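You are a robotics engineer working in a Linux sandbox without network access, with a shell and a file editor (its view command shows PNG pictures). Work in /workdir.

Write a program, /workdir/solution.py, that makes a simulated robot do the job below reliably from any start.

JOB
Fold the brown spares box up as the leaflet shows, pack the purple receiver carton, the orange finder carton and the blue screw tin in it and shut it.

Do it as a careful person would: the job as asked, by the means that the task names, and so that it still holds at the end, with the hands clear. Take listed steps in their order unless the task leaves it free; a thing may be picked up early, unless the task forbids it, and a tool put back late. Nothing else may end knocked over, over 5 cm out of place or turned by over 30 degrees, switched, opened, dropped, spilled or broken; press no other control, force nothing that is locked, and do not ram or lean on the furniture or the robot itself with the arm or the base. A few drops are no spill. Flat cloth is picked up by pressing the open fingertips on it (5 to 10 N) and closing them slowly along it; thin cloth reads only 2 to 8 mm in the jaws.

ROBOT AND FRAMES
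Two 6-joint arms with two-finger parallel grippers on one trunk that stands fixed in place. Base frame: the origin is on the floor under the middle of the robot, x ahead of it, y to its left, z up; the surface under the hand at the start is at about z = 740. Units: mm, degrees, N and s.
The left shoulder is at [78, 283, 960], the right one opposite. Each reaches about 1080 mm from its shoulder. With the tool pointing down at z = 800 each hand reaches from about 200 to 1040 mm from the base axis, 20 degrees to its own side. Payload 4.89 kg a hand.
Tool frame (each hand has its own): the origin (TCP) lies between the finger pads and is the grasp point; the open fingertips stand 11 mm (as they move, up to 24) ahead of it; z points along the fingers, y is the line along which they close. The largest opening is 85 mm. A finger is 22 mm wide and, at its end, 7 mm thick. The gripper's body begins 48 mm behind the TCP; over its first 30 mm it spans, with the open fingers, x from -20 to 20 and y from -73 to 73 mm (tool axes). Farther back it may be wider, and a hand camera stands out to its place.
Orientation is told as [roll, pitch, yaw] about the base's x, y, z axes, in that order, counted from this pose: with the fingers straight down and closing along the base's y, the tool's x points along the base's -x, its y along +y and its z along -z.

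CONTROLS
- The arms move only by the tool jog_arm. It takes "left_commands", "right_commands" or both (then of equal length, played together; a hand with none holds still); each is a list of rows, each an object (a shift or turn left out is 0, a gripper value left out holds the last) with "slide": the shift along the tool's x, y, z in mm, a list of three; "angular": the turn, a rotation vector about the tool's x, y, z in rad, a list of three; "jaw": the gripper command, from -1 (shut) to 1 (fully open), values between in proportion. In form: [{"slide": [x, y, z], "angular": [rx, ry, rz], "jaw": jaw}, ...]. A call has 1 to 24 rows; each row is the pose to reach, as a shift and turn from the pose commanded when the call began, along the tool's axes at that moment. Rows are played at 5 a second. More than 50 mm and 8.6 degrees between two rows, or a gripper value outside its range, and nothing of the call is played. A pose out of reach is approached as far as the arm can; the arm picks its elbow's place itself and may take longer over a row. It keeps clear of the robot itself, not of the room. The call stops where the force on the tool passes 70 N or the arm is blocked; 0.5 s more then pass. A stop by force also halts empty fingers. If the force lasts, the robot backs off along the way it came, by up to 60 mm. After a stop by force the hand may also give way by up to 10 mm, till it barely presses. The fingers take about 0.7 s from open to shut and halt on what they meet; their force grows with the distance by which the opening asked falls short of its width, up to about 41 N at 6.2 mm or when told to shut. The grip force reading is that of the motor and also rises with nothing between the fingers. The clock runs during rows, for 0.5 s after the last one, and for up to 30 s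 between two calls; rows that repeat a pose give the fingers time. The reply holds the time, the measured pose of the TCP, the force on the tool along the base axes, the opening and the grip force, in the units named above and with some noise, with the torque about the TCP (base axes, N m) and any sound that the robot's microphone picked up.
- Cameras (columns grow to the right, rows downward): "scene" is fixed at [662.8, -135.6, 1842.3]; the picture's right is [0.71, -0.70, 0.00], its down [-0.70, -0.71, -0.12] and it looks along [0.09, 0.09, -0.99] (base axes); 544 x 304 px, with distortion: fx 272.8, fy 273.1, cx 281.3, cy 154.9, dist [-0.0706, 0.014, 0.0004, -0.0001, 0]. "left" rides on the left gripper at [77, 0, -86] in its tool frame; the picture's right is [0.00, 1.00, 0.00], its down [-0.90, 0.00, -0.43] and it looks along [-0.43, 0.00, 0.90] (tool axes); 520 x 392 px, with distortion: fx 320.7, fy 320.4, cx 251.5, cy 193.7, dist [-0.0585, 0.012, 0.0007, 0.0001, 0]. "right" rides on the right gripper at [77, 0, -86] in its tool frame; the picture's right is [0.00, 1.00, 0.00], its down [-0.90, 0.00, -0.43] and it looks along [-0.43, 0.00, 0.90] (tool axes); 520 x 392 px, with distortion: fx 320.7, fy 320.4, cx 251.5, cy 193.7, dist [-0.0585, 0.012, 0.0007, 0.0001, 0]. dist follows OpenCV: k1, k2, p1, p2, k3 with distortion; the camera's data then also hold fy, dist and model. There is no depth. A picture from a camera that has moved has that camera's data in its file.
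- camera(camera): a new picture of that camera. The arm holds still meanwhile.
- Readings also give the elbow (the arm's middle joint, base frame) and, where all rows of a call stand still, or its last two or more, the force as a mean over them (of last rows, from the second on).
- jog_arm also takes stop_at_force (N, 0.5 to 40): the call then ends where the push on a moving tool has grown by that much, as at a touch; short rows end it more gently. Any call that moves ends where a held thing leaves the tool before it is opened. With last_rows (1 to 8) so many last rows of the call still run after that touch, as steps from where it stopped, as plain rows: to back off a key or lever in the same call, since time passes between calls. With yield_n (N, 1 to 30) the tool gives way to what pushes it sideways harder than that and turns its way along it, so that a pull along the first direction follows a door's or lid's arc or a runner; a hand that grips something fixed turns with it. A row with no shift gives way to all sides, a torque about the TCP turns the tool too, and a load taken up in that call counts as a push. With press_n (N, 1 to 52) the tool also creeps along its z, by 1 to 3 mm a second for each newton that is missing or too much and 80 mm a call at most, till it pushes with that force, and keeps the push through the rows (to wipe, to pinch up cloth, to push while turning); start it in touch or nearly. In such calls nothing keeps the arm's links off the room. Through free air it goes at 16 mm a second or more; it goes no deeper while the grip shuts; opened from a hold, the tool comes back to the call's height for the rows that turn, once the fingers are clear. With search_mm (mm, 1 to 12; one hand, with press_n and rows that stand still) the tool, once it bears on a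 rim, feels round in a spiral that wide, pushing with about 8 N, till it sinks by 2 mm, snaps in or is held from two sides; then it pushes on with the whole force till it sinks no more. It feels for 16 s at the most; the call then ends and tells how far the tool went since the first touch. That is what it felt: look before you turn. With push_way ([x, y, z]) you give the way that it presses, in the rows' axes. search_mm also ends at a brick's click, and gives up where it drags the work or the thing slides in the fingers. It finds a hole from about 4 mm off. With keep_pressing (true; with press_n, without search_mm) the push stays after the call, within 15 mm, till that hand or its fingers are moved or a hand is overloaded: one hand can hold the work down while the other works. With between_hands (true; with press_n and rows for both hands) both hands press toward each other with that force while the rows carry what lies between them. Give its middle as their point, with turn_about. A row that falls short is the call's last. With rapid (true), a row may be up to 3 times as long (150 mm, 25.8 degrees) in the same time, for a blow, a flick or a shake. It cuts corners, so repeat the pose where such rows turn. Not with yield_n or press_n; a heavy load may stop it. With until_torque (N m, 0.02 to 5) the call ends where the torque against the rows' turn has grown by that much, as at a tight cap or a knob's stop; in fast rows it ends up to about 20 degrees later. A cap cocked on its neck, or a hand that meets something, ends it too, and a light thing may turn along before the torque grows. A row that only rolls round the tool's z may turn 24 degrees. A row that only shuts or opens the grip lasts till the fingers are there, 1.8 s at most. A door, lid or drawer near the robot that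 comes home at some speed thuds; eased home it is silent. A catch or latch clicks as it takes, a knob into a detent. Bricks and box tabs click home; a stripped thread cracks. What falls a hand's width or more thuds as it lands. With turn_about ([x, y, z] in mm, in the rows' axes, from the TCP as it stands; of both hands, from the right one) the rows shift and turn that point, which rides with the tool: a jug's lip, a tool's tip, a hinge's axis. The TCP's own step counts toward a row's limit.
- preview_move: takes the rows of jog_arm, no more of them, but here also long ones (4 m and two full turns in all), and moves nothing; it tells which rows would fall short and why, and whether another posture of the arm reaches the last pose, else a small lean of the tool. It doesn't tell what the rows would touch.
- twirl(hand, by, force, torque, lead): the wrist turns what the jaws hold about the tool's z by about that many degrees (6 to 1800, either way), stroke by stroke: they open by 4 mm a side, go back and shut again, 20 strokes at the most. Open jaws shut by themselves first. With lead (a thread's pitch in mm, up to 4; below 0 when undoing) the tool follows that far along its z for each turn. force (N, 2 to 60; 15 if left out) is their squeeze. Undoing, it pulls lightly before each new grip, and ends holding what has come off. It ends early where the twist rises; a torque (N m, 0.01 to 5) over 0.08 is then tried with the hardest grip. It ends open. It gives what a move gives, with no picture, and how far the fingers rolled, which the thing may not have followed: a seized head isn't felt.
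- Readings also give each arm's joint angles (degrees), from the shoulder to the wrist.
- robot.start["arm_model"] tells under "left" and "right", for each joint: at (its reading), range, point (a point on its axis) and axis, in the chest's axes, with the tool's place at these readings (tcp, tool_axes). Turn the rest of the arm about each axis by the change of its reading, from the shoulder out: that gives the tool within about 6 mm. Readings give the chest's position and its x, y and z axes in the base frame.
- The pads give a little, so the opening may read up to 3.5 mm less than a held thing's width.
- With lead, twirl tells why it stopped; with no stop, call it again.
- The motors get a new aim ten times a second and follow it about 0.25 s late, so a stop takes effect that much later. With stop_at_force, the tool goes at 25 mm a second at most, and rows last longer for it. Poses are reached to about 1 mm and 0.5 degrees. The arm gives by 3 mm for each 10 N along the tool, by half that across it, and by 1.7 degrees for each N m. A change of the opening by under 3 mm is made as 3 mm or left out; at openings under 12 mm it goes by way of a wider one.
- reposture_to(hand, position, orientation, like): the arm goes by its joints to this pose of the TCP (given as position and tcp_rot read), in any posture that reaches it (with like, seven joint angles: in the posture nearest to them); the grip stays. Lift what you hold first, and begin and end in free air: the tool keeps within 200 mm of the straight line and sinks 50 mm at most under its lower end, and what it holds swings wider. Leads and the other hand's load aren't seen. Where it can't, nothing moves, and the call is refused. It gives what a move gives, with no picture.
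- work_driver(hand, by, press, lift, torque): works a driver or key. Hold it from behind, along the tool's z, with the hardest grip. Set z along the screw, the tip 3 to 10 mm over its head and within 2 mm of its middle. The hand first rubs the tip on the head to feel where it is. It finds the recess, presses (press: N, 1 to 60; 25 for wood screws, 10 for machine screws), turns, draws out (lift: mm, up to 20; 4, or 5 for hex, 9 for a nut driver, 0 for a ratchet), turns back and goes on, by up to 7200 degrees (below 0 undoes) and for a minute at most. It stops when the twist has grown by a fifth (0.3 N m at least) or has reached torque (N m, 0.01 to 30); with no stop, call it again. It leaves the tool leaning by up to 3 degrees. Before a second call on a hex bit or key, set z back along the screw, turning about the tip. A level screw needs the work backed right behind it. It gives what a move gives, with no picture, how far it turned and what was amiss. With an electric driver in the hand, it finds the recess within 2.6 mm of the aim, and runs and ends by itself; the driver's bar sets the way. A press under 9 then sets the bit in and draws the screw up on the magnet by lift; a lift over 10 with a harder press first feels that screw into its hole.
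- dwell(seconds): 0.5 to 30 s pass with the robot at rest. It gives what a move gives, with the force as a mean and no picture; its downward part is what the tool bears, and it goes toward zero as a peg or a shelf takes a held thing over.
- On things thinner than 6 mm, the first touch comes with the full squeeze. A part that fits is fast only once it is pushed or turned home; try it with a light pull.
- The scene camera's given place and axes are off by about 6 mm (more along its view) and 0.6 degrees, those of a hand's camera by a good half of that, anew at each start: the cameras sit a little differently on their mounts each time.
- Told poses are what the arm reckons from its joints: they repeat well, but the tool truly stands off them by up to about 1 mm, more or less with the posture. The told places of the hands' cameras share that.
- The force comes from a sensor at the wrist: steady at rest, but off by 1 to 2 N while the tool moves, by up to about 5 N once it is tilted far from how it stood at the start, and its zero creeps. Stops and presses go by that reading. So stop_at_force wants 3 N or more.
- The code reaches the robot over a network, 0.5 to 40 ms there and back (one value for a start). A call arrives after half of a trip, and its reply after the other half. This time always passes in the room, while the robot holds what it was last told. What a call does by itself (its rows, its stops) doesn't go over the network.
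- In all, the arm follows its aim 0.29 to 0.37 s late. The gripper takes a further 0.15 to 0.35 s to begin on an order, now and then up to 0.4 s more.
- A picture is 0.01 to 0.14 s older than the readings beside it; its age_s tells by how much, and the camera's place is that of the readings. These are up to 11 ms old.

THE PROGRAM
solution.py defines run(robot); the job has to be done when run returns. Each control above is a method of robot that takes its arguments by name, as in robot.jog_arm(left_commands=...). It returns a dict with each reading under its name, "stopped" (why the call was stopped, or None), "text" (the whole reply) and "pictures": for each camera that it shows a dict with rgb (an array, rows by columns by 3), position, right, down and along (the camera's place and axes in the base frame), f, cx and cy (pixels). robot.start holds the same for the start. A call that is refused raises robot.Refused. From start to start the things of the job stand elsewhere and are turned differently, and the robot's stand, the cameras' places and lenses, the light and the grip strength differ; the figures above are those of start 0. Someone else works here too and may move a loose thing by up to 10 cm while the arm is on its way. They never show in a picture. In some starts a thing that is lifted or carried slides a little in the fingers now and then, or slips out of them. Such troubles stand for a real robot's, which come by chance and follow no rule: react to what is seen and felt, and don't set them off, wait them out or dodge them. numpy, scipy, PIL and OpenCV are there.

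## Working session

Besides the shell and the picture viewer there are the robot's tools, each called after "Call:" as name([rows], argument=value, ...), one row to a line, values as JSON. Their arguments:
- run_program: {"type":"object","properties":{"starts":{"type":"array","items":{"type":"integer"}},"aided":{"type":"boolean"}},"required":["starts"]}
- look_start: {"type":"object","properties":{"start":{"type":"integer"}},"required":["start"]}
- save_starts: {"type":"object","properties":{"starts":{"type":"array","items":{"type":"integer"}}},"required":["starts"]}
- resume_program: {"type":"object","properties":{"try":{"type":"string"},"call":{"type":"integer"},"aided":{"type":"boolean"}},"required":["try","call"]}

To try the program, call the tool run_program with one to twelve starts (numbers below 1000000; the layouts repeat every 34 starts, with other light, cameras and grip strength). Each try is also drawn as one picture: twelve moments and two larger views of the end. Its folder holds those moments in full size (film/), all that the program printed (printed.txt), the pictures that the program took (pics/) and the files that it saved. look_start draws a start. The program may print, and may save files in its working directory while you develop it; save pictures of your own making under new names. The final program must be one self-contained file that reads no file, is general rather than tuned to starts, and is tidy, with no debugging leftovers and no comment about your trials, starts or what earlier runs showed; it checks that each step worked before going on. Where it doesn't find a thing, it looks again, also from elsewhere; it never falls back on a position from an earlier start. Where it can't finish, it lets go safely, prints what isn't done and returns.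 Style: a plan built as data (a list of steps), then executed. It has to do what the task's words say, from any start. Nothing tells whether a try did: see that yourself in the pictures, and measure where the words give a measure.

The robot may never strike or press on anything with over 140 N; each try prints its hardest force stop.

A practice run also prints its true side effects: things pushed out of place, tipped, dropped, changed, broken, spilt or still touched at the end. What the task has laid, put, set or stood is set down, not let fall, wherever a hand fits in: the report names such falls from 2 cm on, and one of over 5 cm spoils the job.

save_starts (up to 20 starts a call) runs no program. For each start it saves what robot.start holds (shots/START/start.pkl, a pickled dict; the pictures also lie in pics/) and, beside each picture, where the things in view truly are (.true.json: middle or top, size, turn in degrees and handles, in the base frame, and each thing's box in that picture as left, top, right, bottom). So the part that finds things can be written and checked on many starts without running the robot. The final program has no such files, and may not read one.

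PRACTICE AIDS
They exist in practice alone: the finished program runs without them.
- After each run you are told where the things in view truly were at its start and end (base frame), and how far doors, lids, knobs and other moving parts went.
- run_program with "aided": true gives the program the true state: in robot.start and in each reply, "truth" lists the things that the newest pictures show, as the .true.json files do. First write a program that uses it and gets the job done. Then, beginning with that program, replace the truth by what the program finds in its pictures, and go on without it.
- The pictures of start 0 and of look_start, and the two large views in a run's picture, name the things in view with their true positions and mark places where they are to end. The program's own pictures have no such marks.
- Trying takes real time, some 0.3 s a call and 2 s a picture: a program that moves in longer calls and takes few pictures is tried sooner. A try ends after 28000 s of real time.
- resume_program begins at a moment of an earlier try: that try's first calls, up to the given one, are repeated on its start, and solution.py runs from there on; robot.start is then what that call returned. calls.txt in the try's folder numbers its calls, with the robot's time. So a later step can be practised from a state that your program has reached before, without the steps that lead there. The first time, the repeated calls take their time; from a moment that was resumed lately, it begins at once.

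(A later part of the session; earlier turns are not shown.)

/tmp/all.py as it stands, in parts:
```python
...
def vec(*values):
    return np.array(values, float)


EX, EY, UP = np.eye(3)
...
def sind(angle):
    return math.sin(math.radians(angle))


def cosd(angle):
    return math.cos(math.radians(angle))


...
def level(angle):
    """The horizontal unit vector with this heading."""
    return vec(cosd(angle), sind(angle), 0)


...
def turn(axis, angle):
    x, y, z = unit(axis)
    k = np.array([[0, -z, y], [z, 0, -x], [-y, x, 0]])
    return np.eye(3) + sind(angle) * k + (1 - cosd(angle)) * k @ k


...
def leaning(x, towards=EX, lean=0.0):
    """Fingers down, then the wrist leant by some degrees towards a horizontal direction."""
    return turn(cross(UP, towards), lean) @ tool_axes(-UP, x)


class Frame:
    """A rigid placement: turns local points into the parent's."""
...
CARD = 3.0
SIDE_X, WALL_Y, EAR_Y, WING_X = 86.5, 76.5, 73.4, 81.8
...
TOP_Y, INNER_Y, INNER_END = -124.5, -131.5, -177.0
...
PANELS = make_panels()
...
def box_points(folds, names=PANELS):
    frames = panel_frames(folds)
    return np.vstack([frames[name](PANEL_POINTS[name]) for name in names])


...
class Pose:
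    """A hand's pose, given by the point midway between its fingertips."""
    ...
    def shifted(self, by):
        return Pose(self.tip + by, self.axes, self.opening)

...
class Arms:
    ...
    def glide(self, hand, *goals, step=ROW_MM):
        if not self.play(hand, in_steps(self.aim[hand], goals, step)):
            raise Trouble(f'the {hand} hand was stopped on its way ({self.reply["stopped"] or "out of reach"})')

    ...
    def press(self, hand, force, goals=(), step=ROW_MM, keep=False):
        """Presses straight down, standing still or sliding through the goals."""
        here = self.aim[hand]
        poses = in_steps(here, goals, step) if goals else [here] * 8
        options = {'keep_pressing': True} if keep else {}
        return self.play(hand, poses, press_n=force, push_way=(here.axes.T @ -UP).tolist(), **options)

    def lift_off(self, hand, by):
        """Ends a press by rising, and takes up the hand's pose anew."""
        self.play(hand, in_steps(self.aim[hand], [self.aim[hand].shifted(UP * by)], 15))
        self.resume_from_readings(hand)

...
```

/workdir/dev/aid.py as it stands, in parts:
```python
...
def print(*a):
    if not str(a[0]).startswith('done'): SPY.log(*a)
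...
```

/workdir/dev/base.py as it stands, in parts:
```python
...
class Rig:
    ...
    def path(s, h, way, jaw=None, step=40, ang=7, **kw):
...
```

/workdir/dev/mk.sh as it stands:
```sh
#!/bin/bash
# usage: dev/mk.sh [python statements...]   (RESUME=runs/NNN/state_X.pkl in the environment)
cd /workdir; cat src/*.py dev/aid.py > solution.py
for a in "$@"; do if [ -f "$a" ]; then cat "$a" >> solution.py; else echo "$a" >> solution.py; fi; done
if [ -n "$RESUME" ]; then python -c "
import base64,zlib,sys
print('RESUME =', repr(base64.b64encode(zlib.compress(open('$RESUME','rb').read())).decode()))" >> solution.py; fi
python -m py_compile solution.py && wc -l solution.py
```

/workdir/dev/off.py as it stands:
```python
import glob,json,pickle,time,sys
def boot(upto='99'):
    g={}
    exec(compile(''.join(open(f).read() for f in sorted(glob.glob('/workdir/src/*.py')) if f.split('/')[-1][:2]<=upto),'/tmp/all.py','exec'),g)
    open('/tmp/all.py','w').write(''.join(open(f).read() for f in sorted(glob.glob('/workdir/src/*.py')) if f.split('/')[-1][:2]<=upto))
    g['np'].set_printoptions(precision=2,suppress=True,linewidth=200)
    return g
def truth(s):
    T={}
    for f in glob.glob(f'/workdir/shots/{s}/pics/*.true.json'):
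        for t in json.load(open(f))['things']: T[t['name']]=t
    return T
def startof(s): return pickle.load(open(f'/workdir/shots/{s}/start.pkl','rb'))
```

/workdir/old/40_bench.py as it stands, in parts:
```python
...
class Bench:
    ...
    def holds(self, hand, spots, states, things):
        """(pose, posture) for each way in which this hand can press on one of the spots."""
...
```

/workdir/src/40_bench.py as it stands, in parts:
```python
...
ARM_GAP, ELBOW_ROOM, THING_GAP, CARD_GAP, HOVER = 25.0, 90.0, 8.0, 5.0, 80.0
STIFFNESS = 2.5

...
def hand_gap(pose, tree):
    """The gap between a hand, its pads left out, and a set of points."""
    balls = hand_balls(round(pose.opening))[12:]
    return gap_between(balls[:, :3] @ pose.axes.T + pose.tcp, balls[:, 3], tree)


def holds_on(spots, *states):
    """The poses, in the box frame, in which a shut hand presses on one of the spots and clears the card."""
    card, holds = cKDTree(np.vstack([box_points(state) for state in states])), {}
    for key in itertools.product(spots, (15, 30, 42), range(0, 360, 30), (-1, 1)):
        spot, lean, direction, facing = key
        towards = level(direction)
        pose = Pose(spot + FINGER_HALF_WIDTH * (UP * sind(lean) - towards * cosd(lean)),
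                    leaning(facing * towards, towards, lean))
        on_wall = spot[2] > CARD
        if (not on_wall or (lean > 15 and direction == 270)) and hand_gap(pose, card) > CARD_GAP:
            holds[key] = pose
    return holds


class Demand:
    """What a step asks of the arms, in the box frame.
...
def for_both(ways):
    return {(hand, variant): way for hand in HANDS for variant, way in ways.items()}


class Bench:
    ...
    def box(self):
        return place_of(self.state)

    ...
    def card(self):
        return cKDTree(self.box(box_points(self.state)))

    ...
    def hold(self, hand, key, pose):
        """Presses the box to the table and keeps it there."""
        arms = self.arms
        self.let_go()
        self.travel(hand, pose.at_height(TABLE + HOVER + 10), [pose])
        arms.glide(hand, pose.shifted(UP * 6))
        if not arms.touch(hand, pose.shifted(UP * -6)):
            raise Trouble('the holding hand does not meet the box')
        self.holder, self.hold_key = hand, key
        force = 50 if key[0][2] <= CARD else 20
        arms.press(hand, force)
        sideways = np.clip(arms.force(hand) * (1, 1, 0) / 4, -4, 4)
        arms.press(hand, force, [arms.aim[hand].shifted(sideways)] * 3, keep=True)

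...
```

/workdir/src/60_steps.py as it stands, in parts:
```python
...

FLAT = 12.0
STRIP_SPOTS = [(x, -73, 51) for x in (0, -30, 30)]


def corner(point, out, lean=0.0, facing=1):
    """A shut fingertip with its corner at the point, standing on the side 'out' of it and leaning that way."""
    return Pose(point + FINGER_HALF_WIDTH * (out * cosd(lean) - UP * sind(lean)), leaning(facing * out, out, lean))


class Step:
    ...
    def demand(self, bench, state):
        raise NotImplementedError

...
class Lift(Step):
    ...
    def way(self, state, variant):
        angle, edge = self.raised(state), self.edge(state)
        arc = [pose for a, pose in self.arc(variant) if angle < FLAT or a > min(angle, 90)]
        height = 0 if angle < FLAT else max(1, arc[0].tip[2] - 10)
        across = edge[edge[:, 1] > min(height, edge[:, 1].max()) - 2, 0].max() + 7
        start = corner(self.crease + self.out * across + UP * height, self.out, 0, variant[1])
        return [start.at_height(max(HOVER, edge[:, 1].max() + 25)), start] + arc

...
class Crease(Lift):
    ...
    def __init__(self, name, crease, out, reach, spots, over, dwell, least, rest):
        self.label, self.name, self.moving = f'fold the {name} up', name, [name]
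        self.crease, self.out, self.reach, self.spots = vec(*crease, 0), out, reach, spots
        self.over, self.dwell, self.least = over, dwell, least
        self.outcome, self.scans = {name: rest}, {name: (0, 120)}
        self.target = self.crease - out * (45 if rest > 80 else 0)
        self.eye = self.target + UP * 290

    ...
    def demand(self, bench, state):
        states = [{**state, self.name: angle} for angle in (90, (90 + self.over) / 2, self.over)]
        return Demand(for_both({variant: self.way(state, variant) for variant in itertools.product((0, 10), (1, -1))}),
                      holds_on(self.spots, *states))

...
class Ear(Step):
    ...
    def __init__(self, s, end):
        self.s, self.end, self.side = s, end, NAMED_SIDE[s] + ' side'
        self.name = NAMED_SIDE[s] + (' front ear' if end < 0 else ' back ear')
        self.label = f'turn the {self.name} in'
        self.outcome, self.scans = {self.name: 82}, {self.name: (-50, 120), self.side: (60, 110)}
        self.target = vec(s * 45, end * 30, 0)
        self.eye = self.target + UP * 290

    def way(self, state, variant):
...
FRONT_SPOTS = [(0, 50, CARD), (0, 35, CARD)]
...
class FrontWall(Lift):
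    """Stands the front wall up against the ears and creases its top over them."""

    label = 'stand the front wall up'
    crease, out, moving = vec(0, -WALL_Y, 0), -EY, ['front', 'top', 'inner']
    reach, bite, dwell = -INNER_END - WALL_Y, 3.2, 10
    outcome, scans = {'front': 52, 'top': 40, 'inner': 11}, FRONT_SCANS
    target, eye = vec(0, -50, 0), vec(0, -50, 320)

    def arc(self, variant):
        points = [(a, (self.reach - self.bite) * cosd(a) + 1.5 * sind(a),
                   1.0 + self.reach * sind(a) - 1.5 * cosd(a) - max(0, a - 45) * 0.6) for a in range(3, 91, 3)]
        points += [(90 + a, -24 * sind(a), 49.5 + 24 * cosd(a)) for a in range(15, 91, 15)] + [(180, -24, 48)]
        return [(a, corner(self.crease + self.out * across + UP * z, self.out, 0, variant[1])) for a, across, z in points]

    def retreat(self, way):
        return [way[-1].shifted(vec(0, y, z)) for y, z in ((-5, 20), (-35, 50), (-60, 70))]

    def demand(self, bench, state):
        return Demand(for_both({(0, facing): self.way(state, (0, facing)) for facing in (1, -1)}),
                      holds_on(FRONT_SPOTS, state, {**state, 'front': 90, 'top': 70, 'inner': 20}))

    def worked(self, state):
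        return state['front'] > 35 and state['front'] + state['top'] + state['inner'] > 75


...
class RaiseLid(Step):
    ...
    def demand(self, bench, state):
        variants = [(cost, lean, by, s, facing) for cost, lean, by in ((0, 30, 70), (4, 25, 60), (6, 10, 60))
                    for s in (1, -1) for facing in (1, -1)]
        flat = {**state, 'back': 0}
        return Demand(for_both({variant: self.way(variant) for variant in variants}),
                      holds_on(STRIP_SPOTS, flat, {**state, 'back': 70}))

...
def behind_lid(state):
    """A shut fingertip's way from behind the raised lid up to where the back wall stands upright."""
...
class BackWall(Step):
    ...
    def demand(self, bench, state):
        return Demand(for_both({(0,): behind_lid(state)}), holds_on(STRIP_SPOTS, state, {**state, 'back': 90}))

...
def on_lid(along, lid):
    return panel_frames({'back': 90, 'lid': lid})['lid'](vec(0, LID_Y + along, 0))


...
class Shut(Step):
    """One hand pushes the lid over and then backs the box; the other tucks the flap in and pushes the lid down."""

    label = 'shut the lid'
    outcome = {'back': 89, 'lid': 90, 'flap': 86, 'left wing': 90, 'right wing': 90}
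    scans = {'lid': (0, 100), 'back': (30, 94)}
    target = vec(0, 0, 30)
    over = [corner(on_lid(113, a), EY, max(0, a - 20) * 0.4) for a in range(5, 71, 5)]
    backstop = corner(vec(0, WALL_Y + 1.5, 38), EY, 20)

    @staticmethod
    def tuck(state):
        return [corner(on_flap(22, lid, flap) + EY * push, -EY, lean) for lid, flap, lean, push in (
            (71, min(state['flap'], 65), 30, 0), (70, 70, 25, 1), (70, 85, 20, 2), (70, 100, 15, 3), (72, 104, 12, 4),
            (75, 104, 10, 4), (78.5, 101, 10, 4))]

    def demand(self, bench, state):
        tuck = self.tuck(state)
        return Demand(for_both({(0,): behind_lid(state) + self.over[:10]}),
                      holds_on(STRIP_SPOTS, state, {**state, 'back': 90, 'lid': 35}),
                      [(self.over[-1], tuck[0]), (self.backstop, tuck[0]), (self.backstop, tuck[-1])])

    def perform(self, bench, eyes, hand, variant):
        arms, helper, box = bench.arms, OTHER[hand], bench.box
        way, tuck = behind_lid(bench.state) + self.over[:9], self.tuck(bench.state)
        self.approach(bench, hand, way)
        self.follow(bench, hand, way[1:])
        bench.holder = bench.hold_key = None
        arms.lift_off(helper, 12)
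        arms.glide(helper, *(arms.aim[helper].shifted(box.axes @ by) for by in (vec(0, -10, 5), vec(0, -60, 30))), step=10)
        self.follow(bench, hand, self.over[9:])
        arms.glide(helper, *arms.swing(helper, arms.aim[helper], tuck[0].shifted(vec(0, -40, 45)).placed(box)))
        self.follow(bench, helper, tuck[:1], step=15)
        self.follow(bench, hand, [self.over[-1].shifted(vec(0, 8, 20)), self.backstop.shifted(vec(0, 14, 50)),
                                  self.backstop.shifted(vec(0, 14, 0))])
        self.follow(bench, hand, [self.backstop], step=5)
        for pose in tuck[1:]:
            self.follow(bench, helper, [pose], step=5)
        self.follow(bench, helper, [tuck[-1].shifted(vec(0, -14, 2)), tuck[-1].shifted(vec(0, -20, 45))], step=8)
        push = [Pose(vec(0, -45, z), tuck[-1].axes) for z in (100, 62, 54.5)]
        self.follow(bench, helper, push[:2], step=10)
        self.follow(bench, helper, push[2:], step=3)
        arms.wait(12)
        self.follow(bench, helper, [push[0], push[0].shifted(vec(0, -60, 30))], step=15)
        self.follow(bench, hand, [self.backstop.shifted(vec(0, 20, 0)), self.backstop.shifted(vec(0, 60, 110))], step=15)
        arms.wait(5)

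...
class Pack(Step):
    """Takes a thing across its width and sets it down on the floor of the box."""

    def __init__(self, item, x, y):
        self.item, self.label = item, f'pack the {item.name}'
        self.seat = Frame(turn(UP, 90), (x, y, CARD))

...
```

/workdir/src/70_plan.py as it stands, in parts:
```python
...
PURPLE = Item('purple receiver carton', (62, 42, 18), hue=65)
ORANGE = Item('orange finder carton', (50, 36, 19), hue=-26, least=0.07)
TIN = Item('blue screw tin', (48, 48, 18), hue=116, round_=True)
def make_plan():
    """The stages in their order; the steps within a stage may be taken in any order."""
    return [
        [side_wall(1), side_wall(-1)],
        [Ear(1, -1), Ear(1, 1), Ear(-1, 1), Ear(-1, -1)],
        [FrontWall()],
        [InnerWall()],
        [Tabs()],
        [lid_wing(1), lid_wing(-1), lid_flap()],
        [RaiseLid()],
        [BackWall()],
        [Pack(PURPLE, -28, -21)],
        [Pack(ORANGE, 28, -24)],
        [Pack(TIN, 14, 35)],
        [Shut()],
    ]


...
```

View /workdir/runs/050_start19/film.png

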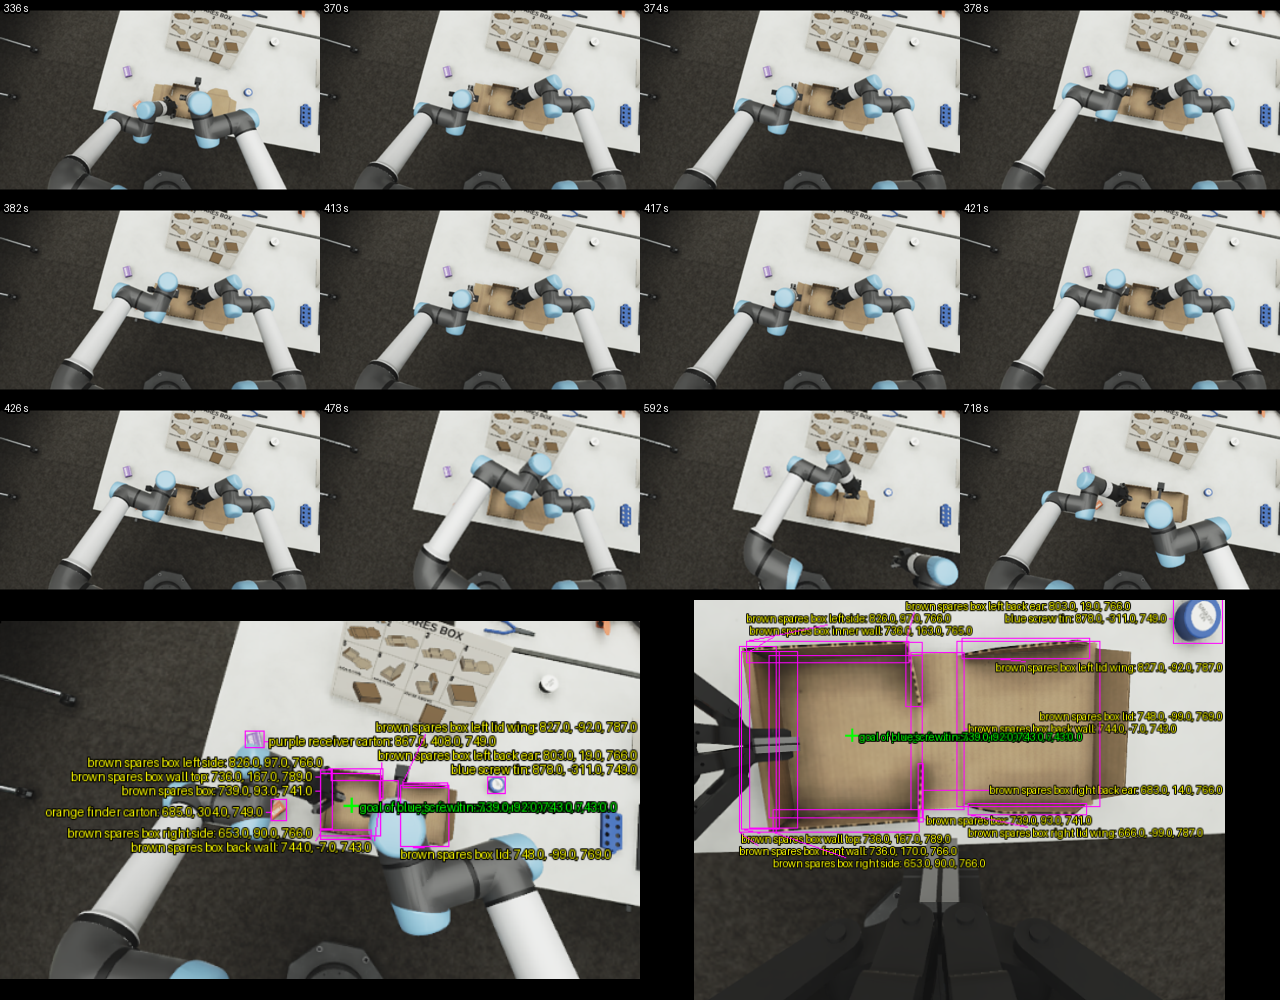

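```bash
cd /workdir; python - <<'EOF'
s=open('src/60_steps.py').read()
def rep(a,b,c=1):
    global s
    assert s.count(a)>=1,a
    s=s.replace(a,b)
rep("STRIP_SPOTS = [(x, -73, 51) for x in (0, -30, 30)]","LANE_SPOTS = [(6, -8, CARD), (6, 2, CARD)]")
rep('''    """Stands the front wall up against the ears and creases its top over them."""''','''    """Stands the front wall up against the ears and creases its top over them.

    The finger tips sideways as it rises, which brings one of its corners under the edge of the card."""''')
rep("reach, bite, dwell = -INNER_END - WALL_Y, 3.2, 10","reach, bite, dwell = -INNER_END - WALL_Y, 3.6, 10")
rep('''                   1.0 + self.reach * sind(a) - 1.5 * cosd(a) - max(0, a - 45) * 0.6) for a in range(3, 91, 3)]
        points += [(90 + a, -24 * sind(a), 49.5 + 24 * cosd(a)) for a in range(15, 91, 15)] + [(180, -24, 48)]
        return [(a, corner(self.crease + self.out * across + UP * z, self.out, 0, variant[1])) for a, across, z in points]
''','''                   1.0 + self.reach * sind(a) - 1.5 * cosd(a) - np.interp(a, (45, 63, 90), (0, 4.5, 27)))
                  for a in range(3, 91, 3)]
        points += [(90 + a, -24 * sind(a), 49.5 + 24 * cosd(a)) for a in range(15, 91, 15)] + [(180, -24, 48)]
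        arc = []
        for a, across, z in points:
            pose = corner(self.crease + self.out * across + UP * z, self.out, 0, variant[1])
            tip = variant[2] * np.interp(a, (3, 12, 78, 90), (0, 15, 15, 0))
            arc.append((a, Pose(pose.tip, turn(EY, tip) @ pose.axes)))
        return arc
''')
rep('''        return Demand(for_both({(0, facing): self.way(state, (0, facing)) for facing in (1, -1)}),
                      holds_on(FRONT_SPOTS, state, {**state, 'front': 90, 'top': 70, 'inner': 20}))''','''        return Demand(for_both({variant: self.way(state, variant) for variant in itertools.product([0], SIGNS, SIGNS)}),
                      holds_on(FRONT_SPOTS, state, {**state, 'front': 90, 'top': 70, 'inner': 20}))''')
rep("FLAT = 12.0\n","FLAT = 12.0\nSIGNS = (1, -1)\n")
rep("holds_on(STRIP_SPOTS, flat, {**state, 'back': 70}))","holds_on(LID_SPOTS, flat, {**state, 'back': 70}))")
rep("holds_on(STRIP_SPOTS, state, {**state, 'back': 90}))","holds_on(LID_SPOTS, state, {**state, 'back': 90}))")
rep("LANE_SPOTS = [","LID_SPOTS = [(x, y, CARD) for x in (0, -30, 30) for y in (-25, 0)]\nLANE_SPOTS = [")
rep('''        return Demand(for_both({(0,): behind_lid(state) + self.over[:10]}),
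                      holds_on(STRIP_SPOTS, state, {**state, 'back': 90, 'lid': 35}),''','''        holds = holds_on(LANE_SPOTS, state, {**state, 'back': 90, 'lid': 40})
        return Demand(for_both({(0,): behind_lid(state) + self.over[:10]}),
                      {key: pose for key, pose in holds.items() if key[2] == 270},''')
rep('''        arms.glide(helper, *(arms.aim[helper].shifted(box.axes @ by) for by in (vec(0, -10, 5), vec(0, -60, 30))), step=10)
''','''        arms.glide(helper, arms.aim[helper].shifted(-arms.aim[helper].axes[:, 2] * 130), step=20)
''')
rep("arms.lift_off(helper, 12)","arms.lift_off(helper, 14)")
rep("def __init__(self, item, x, y):","def __init__(self, item, x, y, yaw):")
rep("Frame(turn(UP, 90), (x, y, CARD))","Frame(turn(UP, yaw), (x, y, CARD))")
open('src/60_steps.py','w').write(s)
s=open('src/70_plan.py').read()
rep("Pack(PURPLE, -28, -21)","Pack(PURPLE, -38, -12, yaw=0)")
rep("Pack(ORANGE, 28, -24)","Pack(ORANGE, 44, -12, yaw=0)")
rep("Pack(TIN, 14, 35)","Pack(TIN, 0, 42, yaw=90)")
open('src/70_plan.py','w').write(s)
s=open('src/40_bench.py').read()
rep('''        on_wall = spot[2] > CARD
        if (not on_wall or (lean > 15 and direction == 270)) and hand_gap(pose, card) > CARD_GAP:''','''        if hand_gap(pose, card) > CARD_GAP:''')
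rep('''        force = 50 if key[0][2] <= CARD else 20
        arms.press(hand, force)''','''        arms.press(hand, HOLD_FORCE)''')
rep("arms.press(hand, force, [arms.aim","arms.press(hand, HOLD_FORCE, [arms.aim")
rep("STIFFNESS = 2.5","STIFFNESS, HOLD_FORCE = 2.5, 50.0")
open('src/40_bench.py','w').write(s)
EOF
export OMP_NUM_THREADS=1 OPENBLAS_NUM_THREADS=1; python dev/mock.py 19v | cut -c1-1500; python - <<'EOF'
import sys; sys.path.insert(0,'/workdir/dev')
from off import *
G=boot(); globals().update(G)
st=dict.fromkeys([*PANELS,'x','y','yaw'],0.0)
for stage in make_plan()[:-1]:
    for s in stage: st.update(s.outcome)
print(list(Shut().demand(None,st).holds))
EOF
```

```text
19 (778 56 178) FAIL there is no place on the table where the arms can go on with the box sim719 cpu18 pics39 rsL(0, 1)((-55, 40, 3.0), 42, 120, 1) MOVE(0,-180,-15;4s) lsR(0, 1)((35, -40, 3.0), 30, 330, 1) lbeR(0, 180)((35, -40, 3.0), 30, 330, 1) rfeL(0, 0)((-55, 40, 3.0), 15, 180, 1) rbeR(0, 180)((-35, -40, 3.0), 30, 270, 1) MOVE(-30,90,15;2s) lfeL(0, 0)((35, 40, 3.0), 30, 90, 1) fL(0, 1, 1)((0, 35, 3.0), 42, 90, 1) iL(0, 1)((0, 35, 3.0), 42, 90, 1) tR(0, -1)None fR(0, 1)((30, 150, 3.0), 42, 270, 1) lwR(0, -1)((50, 170, 3.0), 42, 300, 1) rwR(0, 1)((-50, 170, 3.0), 42, 270, 1) rR(0, 30, 70, 1, 1)((-30, 0, 3.0), 42, 270, 1) bR(0,)((-30, 0, 3.0), 42, 270, 1) pL(0, 1, -1)None pL(0, 1, -1)None pR(0, 1, 1)None 
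[]Traceback (most recent call last):
  File "/workdir/dev/mock.py", line 50, in go
    execute(b,e,plan); res='OK'
    ~~~~~~~^^^^^^^^^^
  File "/tmp/all.py", line 1752, in execute
    step, demand, option = choose(bench, eyes, plan[0], sum(plan[1:], []))
                           ~~~~~~^^^^^^^^^^^^^^^^^^^^^^^^^^^^^^^^^^^^^^^^^
  File "/tmp/all.py", line 1724, in choose
    move_box(bench, eyes, stage + later)
    ~~~~~~~~^^^^^^^^^^^^^^^^^^^^^^^^^^^^
  File "/workdir/dev/mock.py", line 42, in move
    a.tag='move'; o=dict(b.state); t=time.time(); mb(b,e,steps); log.append('MOVE(%.0f,%.0f,%.0f;%.0fs)'%(*(b.state[k]-o[k] for k in ('x','y','yaw')),time.time()-t))
                                                  ~~^^^^^^^^^^^
  File "/tmp/all.py", line 1695, in move_box
    raise Trouble('there is no place on the table where the arms can go on with the box')
Trouble: there is no place on the table where the arms can go on with the box
```

```bash
cd /workdir; python - <<'EOF'
import sys; sys.path.insert(0,'/workdir/dev')
from off import *
G=boot(); globals().update(G)
st=dict.fromkeys([*PANELS,'x','y','yaw'],0.0)
for stage in make_plan()[:-1]:
    for s in stage: st.update(s.outcome)
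for y in (-25,-16,-8,2):
  for lean in (30,36,42):
    for facing in (1,-1):
        t=level(270); p=Pose(vec(6,y,3)+11*(UP*sind(lean)-t*cosd(lean)),leaning(facing*t,t,lean))
        print(y,lean,facing,[round(hand_gap(p,cKDTree(box_points({**st,**e})))) for e in ({},{'back':90},{'back':90,'lid':20},{'back':90,'lid':30},{'back':90,'lid':40},{'back':90,'lid':45})])
EOF
```

```text
-25 30 1 [10, 10, 10, 10, -4, -17]
-25 30 -1 [10, 10, 10, 0, -16, -17]
-25 36 1 [6, 6, 6, 6, -4, -14]
-25 36 -1 [6, 6, 6, 2, -14, -17]
-25 42 1 [-1, -1, -1, -1, -1, -13]
-25 42 -1 [-1, -1, -1, -1, -14, -16]
-16 30 1 [19, 19, 19, 14, -8, -23]
-16 30 -1 [19, 19, 13, -8, -11, -23]
-16 36 1 [13, 13, 13, 13, -3, -12]
-16 36 -1 [13, 13, 13, 1, -18, -11]
-16 42 1 [6, 6, 6, 6, -1, -11]
-16 42 -1 [6, 6, 6, 4, -14, -17]
-8 30 1 [24, 24, 24, 10, -16, -25]
-8 30 -1 [24, 24, 6, -14, -16, -25]
-8 36 1 [16, 16, 16, 16, -2, -14]
-8 36 -1 [16, 16, 16, -2, -15, -14]
-8 42 1 [8, 8, 8, 8, 0, -10]
-8 42 -1 [8, 8, 8, 3, -13, -16]
2 30 1 [26, 26, 26, 1, -26, -31]
2 30 -1 [22, 22, -4, -17, -26, -31]
2 36 1 [21, 21, 21, 16, -9, -20]
2 36 -1 [17, 17, 11, -11, -9, -20]
2 42 1 [12, 12, 12, 12, 1, -8]
2 42 -1 [12, 12, 12, 2, -19, -9]
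```

```bash
cd /workdir; python - <<'EOF'
s=open('src/60_steps.py').read()
def rep(a,b,c=1):
    global s
    assert s.count(a)>=1,a
    s=s.replace(a,b)
rep("LANE_SPOTS = [(6, -8, CARD), (6, 2, CARD)]","LANE_SPOTS = [(6, -8, CARD)]")
rep("holds = holds_on(LANE_SPOTS, state, {**state, 'back': 90, 'lid': 40})","holds = holds_on(LANE_SPOTS, state, {**state, 'back': 90, 'lid': 26})")
rep("behind_lid(state) + self.over[:10]","behind_lid(state) + self.over[:5]")
rep("behind_lid(bench.state) + self.over[:9]","behind_lid(bench.state) + self.over[:5]")
rep("self.over[9:]","self.over[5:]")
rep("over = [corner(on_lid(113, a), EY, max(0, a - 20) * 0.4) for a in range(5, 71, 5)]","over = [corner(on_lid(121 - max(0, a - 20) * 0.16, a), EY, max(0, a - 20) * 0.4) for a in range(5, 71, 5)]")
open('src/60_steps.py','w').write(s)
EOF
export OMP_NUM_THREADS=1 OPENBLAS_NUM_THREADS=1; python dev/mock.py 19 | cut -c1-1500; ls runs/050_start19/*.pkl;  RESUME=runs/050_start19/state_361.pkl dev/mk.sh "OVERRIDE=True; ATTEMPTS=2"; python dev/dry.py; head -3 runs/050_start19/calls.txt; tail -2 runs/050_start19/calls.txt
```

```text
19 (778 56 178) OK sim797 cpu14 pics41 rsL MOVE(0,-180,-15;4s) lsR lbeR rfeL rbeR MOVE(-30,90,15;1s) lfeL fL iL tR fR lwR rwR rR bR pL pL pR sR 
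runs/050_start19/dumps.pkl
runs/050_start19/state_153.pkl
runs/050_start19/state_210.pkl
runs/050_start19/state_254.pkl
runs/050_start19/state_274.pkl
runs/050_start19/state_287.pkl
runs/050_start19/state_310.pkl
runs/050_start19/state_337.pkl
runs/050_start19/state_361.pkl
runs/050_start19/state_382.pkl
1889 solution.py
  see#2 r NO d=(0.0 0.0 0.0) inner 87/0 back 22/-0 lid 0/0 flap 58/0 rs 91/0 rfe 82/-0 rbe 87/0 rw 98/0 lw 99/0 0.7s BAD
  -> False back=-0 lid=0
Stopped: cannot lift the lid off the table. Not done: lift the lid off the table; stand the back wall up; pack the purple receiver carton; pack the orange finder carton; pack the blue screw tin; shut 
end: 394 calls 0s cpu 3s 
394 0s L2 tip[-30.    8.2  90. ] F[0. 0. 0.] op0.0/0  
1 1.6 s jog_arm
2 3.7 s jog_arm
3 5.3 s jog_arm
394 717.0 s jog_arm
395 717.8 s jog_arm
```

Call:
resume_program(try="050_start19", call=361, aided=true)

```text
start 19: the program ran to its end; ended at 1023 s after 178 calls; force stops 0; side effects: none; picture: runs/051_start19/film.png
truly, at the start (base frame, mm): brown spares box middle [778.0, 56.0, 741.0], turned 178.0 degrees; purple receiver carton middle [867.0, 408.0, 749.0], turned 27.0 degrees; brown spares box inside top [778.0, 54.0, 743.0], turned 178.0 degrees; orange finder carton middle [685.0, 304.0, 749.0], turned 140.0 degrees; blue screw tin middle [878.0, -311.0, 749.0], turned 46.0 degrees; brown spares box right lid wing middle [672.0, -140.0, 741.0], turned to 0.0 degrees (shut 90.0, open 0.0); brown spares box right back ear middle [665.0, -41.0, 741.0], turned to 0.0 degrees (shut 90.0, open 0.0); brown spares box lid middle [772.0, -140.0, 741.0], turned to 0.0 degrees (shut 90.0, open 0.0); brown spares box right side middle [668.0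, 59.0, 741.0], turned to 0.0 degrees (shut 90.0, open 0.0); brown spares box back wall middle [775.0, -45.0, 741.0], turned to -0.0 degrees (shut 90.0, open 0.0); brown spares box lid flap middle [769.0, -231.0, 741.0], turned to 0.0 degrees (shut 90.0, open 0.0); brown spares box right front ear middle [671.0, 162.0, 741.0], turned to -0.0 degrees (shut 90.0, open 0.0); brown spares box inner wall middle [783.0, 211.0, 741.0], turned to 0.0 degrees (shut 90.0, open 0.0); brown spares box left lid wing middle [872.0, -147.0, 741.0], turned to 0.0 degrees (shut 90.0, open 0.0)
truly, at the end (base frame, mm): brown spares box middle [712.0, 220.0, 741.0], turned 158.0 degrees; purple receiver carton middle [754.0, 215.0, 752.0], turned -21.0 degrees; brown spares box inside top [711.0, 218.0, 743.0], turned 158.0 degrees; orange finder carton middle [672.0, 247.0, 752.0], turned -21.0 degrees; blue screw tin middle [694.0, 180.0, 752.0], turned 53.0 degrees; brown spares box wall top middle [739.0, 288.0, 789.0], turned to 91.4 degrees (shut 90.0, open 0.0); brown spares box front wall middle [740.0, 291.0, 766.0], turned to 89.4 degrees (shut 90.0, open 0.0); brown spares box inner wall middle [738.0, 285.0, 766.0], turned to 87.8 degrees (shut 90.0, open 0.0); brown spares box left side middle [792.0, 188.0, 766.0], turned to 89.3 degrees (shut 90.0, open 0.0); brown spares box right side middle [631.0, 252.0, 766.0], turned to 89.3 degrees (shut 90.0, open 0.0); brown spares box right back ear middle [628.0, 171.0, 766.0], turned to 83.4 degrees (shut 90.0, open 0.0); brown spares box left back ear middle [739.0, 127.0, 766.0], turned to 83.3 degrees (shut 90.0, open 0.0); brown spares box right lid wing middle [572.0, 92.0, 821.0], turned to 89.5 degrees (shut 90.0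, open 0.0); brown spares box back wall middle [676.0, 129.0, 753.0], turned to 28.9 degrees (shut 90.0, open 0.0); brown spares box lid middle [646.0, 54.0, 804.0], turned to 4.7 degrees (shut 90.0, open 0.0); brown spares box left lid wing middle [722.0, 32.0, 821.0], turned to 97.9 degrees (shut 90.0, open 0.0)
truly, parts that move: brown spares box right lid wing turns from 90 (shut) to 0 (open) degrees: 0 at the start, 0 to 165.5 on the way, 89.5 at the end; brown spares box right back ear turns from 90 (shut) to 0 (open) degrees: 0 at the start, 0 to 90 on the way, 83.4 at the end; brown spares box lid turns from 90 (shut) to 0 (open) degrees: 0 at the start, -0.3 to 23.7 on the way, 4.7 at the end; brown spares box right side turns from 90 (shut) to 0 (open) degrees: 0 at the start, 0 to 90.2 on the way, 89.3 at the end; brown spares box back wall turns from 90 (shut) to 0 (open) degrees: -0 at the start, -0.1 to 90.5 on the way, 28.9 at the end; brown spares box lid flap turns from 90 (shut) to 0 (open) degrees: 0 at the start, 0 to 110 on the way, 50.2 at the end; brown spares box right front ear turns from 90 (shut) to 0 (open) degrees: -0 at the start, -0 to 103.1 on the way, 89.6 at the end; brown spares box inner wall turns from 90 (shut) to 0 (open) degrees: 0 at the start, -2.3 to 109.6 on the way, 87.8 at the end
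```

```bash
cd /workdir; for d in $(ls -d runs/* | tail -1); do echo $d; cut -c1-200 $d/log.txt; done
```

```text
runs/051_start19
[361 637s] lift the lid off the table ('right', (0, 30, 70, 1, 1), ((-30, 0, 3.0), 42, 270, 1))
  see#0 r ok d=(1.7 1.3 -0.1) rfe 82/90 lfe 82/90 0.2s 
  see#1 r ok d=(1.5 1.0 -0.1) back 30/29 lid -0/-0 rfe 83/90 lfe 82/90 0.6s 
  -> True back=29 lid=-0
[382 682s] stand the back wall up ('right', (0,), ((-30, 0, 3.0), 42, 270, 1))
  see#2 r ok d=(1.0 1.0 0.0) back 37/37 lid 0/-0 lfe 82/90 0.7s 
  -> True back=37 lid=-0
[390 708s] pack the purple receiver carton ('left', (0, 1, -1), None)
  item#3 purple 866 404 30 true [867. 408. 749.] 27 tilt 0
grip 41.6 6.6
lift 41.6 5.9 [-0.4 -0.1 -0.8]
  see#4 l ok d=(0.8 1.4 0.1) 0.4s 
  item#4 purple 777 67 0 true [779.  69. 752.] 1 tilt 0
  -> True 
[409 741s] pack the orange finder carton ('left', (0, 1, -1), None)
  item#5 orange 686 302 140 true [685. 304. 749.] 140 tilt 0
grip 35.5 8.2
lift 35.5 8.5 [ 0.2 -0.5 -1.1]
  see#6 l ok d=(0.9 1.4 0.2) 0.4s 
  item#6 orange 689 65 0 true [693.  68. 752.] 1 tilt 0
  -> True 
[425 770s] pack the blue screw tin ('right', (0, 1, 1), None)
  item#7 blue s 878 -312 0 true [ 878. -311.  749.] 46 tilt 0
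grip 44.8 0.1
lift 44.8 0.1 [-0.2 -0.4 -0.1]
  see#8 r ok d=(1.3 1.2 0.2) 0.4s 
  item#8 blue s None true [ 942. -354.  749.] 44 tilt 0
  see#9 r ok d=(1.4 0.9 0.1) 0.2s 
  item#9 blue s None true [ 942. -354.  749.] 44 tilt 0
  item#10 blue s 946 -356 0 true [ 942. -354.  749.] 44 tilt 0
  -> False 
[450 815s] pack the blue screw tin ('right', (0, 1, 1), None)
  item#11 blue s 940 -354 0 true [ 942. -354.  749.] 44 tilt 0
grip 47.7 17.7
lift 47.7 17.6 [ 0.4  0.  -0.7]
  see#12 r ok d=(1.6 0.8 0.2) 0.2s 
  item#12 blue s 735 15 0 true [738.  16. 752.] 75 tilt 0
  -> True 
[466 847s] shut the lid ('right', (0,), ((6, -8, 3.0), 42, 270, 1))
  see#13 r ok d=(1.3 1.5 0.2) 0.5s 
  see#14 r NO d=(-83.9 152.2 23.2) back 89/58 lid 90/10 flap 86/60 lw 90/98 0.6s BAD
  -> False back=58 lid=10 flap=60 lw=98 rw=90
[502 934s] shut the lid ('right', (0,), ((6, -8, 3.0), 42, 270, 1))
  see#15 r NO d=(0.0 0.0 0.0) back 58/43 lw 90/98 0.5s BAD
  see#16 r NO d=(-1.3 -10.2 0.0) back 89/29 lid 90/5 flap 86/50 lw 90/98 0.6s BAD
  -> False back=29 lid=5 flap=50 lw=98 rw=90
Stopped: cannot shut the lid. Not done: shut the lid
end: 539 calls 1023s cpu 10s back=29 flap=50 front=89 inner=88 lbe=83 lfe=90 ls=89 lw=98 lid=5 rbe=83 rfe=90 rs=89 rw=90 top=91
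```

```bash
cd /workdir; awk '($1>=426 && $1<=436) || ($1>=470 && $1<=502)' runs/051_start19/trace.txt | cut -c1-200
```

```text
426 773s R9 tip[-133.2  369.6  101.1] F[0.3 0.1 0.5] op70.9/0  
427 774s R1 tip[-133.1  369.9  101. ] F[0.2 0.2 0.1] op70.9/0  
429 775s R2 tip[-132.4  370.    29. ] F[ 0.1 -0.3  0.5] op70.9/0  
430 777s R6 tip[-132.   370.     1.2] F[0.  0.1 0.9] op70.9/0 stop_=6  
431 778s R5 tip[-132.  370.    1.] F[-0.1  0.1 -0.2] op44.8/0  
432 780s R3 tip[-132.1  369.9   35.9] F[ 0.2  0.4 -0.1] op44.8/0  
433 785s L24 tip[ 198.2 -230.1  205. ] F[-0.  -0.2  0.6] op0.0/17  
434 786s L3 tip[ 210.5 -249.   199.6] F[ 0.   0.5 -0.5] op0.0/18  
435 792s R24 tip[  0.6  40.2 136.3] F[-0.5  0.4  0.4] op44.8/0  
436 793s R2 tip[ 0.4 40.3 72.5] F[-0.1  0.  -0.1] op44.8/0  
470 861s L2 tip[ 6.3  0.1 16.9] F[-0.8 -0.5  0.9] op0.0/18  
471 862s L3 tip[ 6.1  0.2 10.6] F[ 0.2 -0.8  2. ] op0.0/14 stop_=4.0 STOP 
472 865s L8 tip[ 5.8 -0.1  9.9] F[ 9.3 -1.4 38.7] op0.0/14 press=50.0  
473 866s L3 tip[ 5.9 -0.   9.9] F[ 5.8  1.2 48.9] op0.0/13 press=50.0 keep_=True  
474 869s L0 tip[ 5.8 -0.1 10. ] F[ 5.2  1.3 49. ] op0.0/14 R12 tip[-20.9  53.3 297.5] F[-0.4  0.8  0. ] op0.0/19  
475 871s L0 tip[ 5.8 -0.1  9.9] F[ 5.3  1.3 48.8] op0.0/14 R1 tip[-23.3  53.3 297. ] F[0.1 0.6 0.5] op0.0/19  
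477 877s L0 tip[ 6.  -0.8  9.9] F[ 5.   1.1 48.9] op0.0/14 R24 tip[ -0.8 251.5 124.7] F[-0.3  0.1  0.2] op0.0/20  
478 881s L0 tip[ 5.8 -0.8  9.9] F[ 4.7  1.3 48.2] op0.0/14 R16 tip[  0.1  38.  159.4] F[-0.5  1.8  0.5] op0.0/14  back=90 lid=23 rbe=90
479 882s L1 tip[ 5.8 -0.8 10.1] F[-5.6  2.7 19.4] op0.0/14  lid=24
480 884s L7 tip[  8.5 -87.7  98.3] F[-0.3  0.1  0.8] op0.0/18  lbe=90 lid=16
481 887s R9 tip[  0.3 -19.3  86.3] F[-0.2  1.3  0.9] op0.0/19  back=65 flap=64 lbe=88 lid=12 rbe=88
482 888s L2 tip[   1.  -125.5  116.9] F[-1.1 -0.1  0.6] op0.0/19  
483 890s L5 tip[  2.3 -86.2  70.6] F[ 0.1 -0.6  0.6] op0.0/18  
484 892s R6 tip[ -0.3 102.   34.3] F[0.2 0.8 1.1] op0.0/20  back=43 flap=58 lbe=86 lid=8 rbe=86
485 893s R3 tip[ 0.1 88.3 34.1] F[0.  0.7 0.8] op0.0/19  
486 894s L1 tip[  2.1 -82.   70.1] F[-0.5 -0.4  0.8] op0.0/18  
487 895s L2 tip[  1.5 -76.6  67.8] F[-0.  -0.6  0.1] op0.0/18  
488 896s L2 tip[  2.1 -70.4  66.7] F[-0.  -0.1 -0.2] op0.0/17  
489 896s L1 tip[  1.9 -69.3  62. ] F[ 0.7 -0.5  0.3] op0.0/18  
490 898s L2 tip[  2.  -70.3  55.3] F[-0.2  0.3 -0.2] op0.0/18  
491 899s L2 tip[  2.6 -72.3  46.8] F[ 0.6 -0.4  0. ] op0.0/18  
492 901s L8 tip[  1.5 -91.8  91.4] F[-0.1  0.3 -0.9] op0.0/18  
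493 903s L9 tip[  2.4 -44.9  54.1] F[0.  0.5 1.6] op0.0/18  
494 904s L3 tip[  2.2 -44.7  46.1] F[ 0.4  0.5 -0.1] op0.0/18  
495 917s L0 tip[  2.2 -44.7  46.1] F[0.4 0.6 0.1] op0.0/18 R0 tip[-0.  87.9 34.1] F[0.2 0.8 0.6] op0.0/19 secon=12  
496 919s L9 tip[   1.3 -104.1  123.1] F[-0.2 -0.8  0.2] op0.0/17  
497 922s R10 tip[  0.1 148.2 145. ] F[0.2 0.1 0.8] op0.0/19  
498 928s L0 tip[   1.2 -104.   123. ] F[ 0.  -0.4  0.5] op0.0/18 R0 tip[  0.2 148.  144.6] F[0.1 0.3 0.7] op0.0/19 secon=5  
499 930s L11 tip[ 278.6 -428.   201.2] F[-0.3  0.8  0.7] op0.0/18  
500 933s R8 tip[125.9 -62.7 208.7] F[-1.1 -0.5  0.3] op0.0/19  back=58 flap=59 lbe=87 lid=10 rbe=87
501 934s R1 tip[126.2 -62.7 207.7] F[-0.8 -0.7  0.6] op0.0/19  flap=60
```

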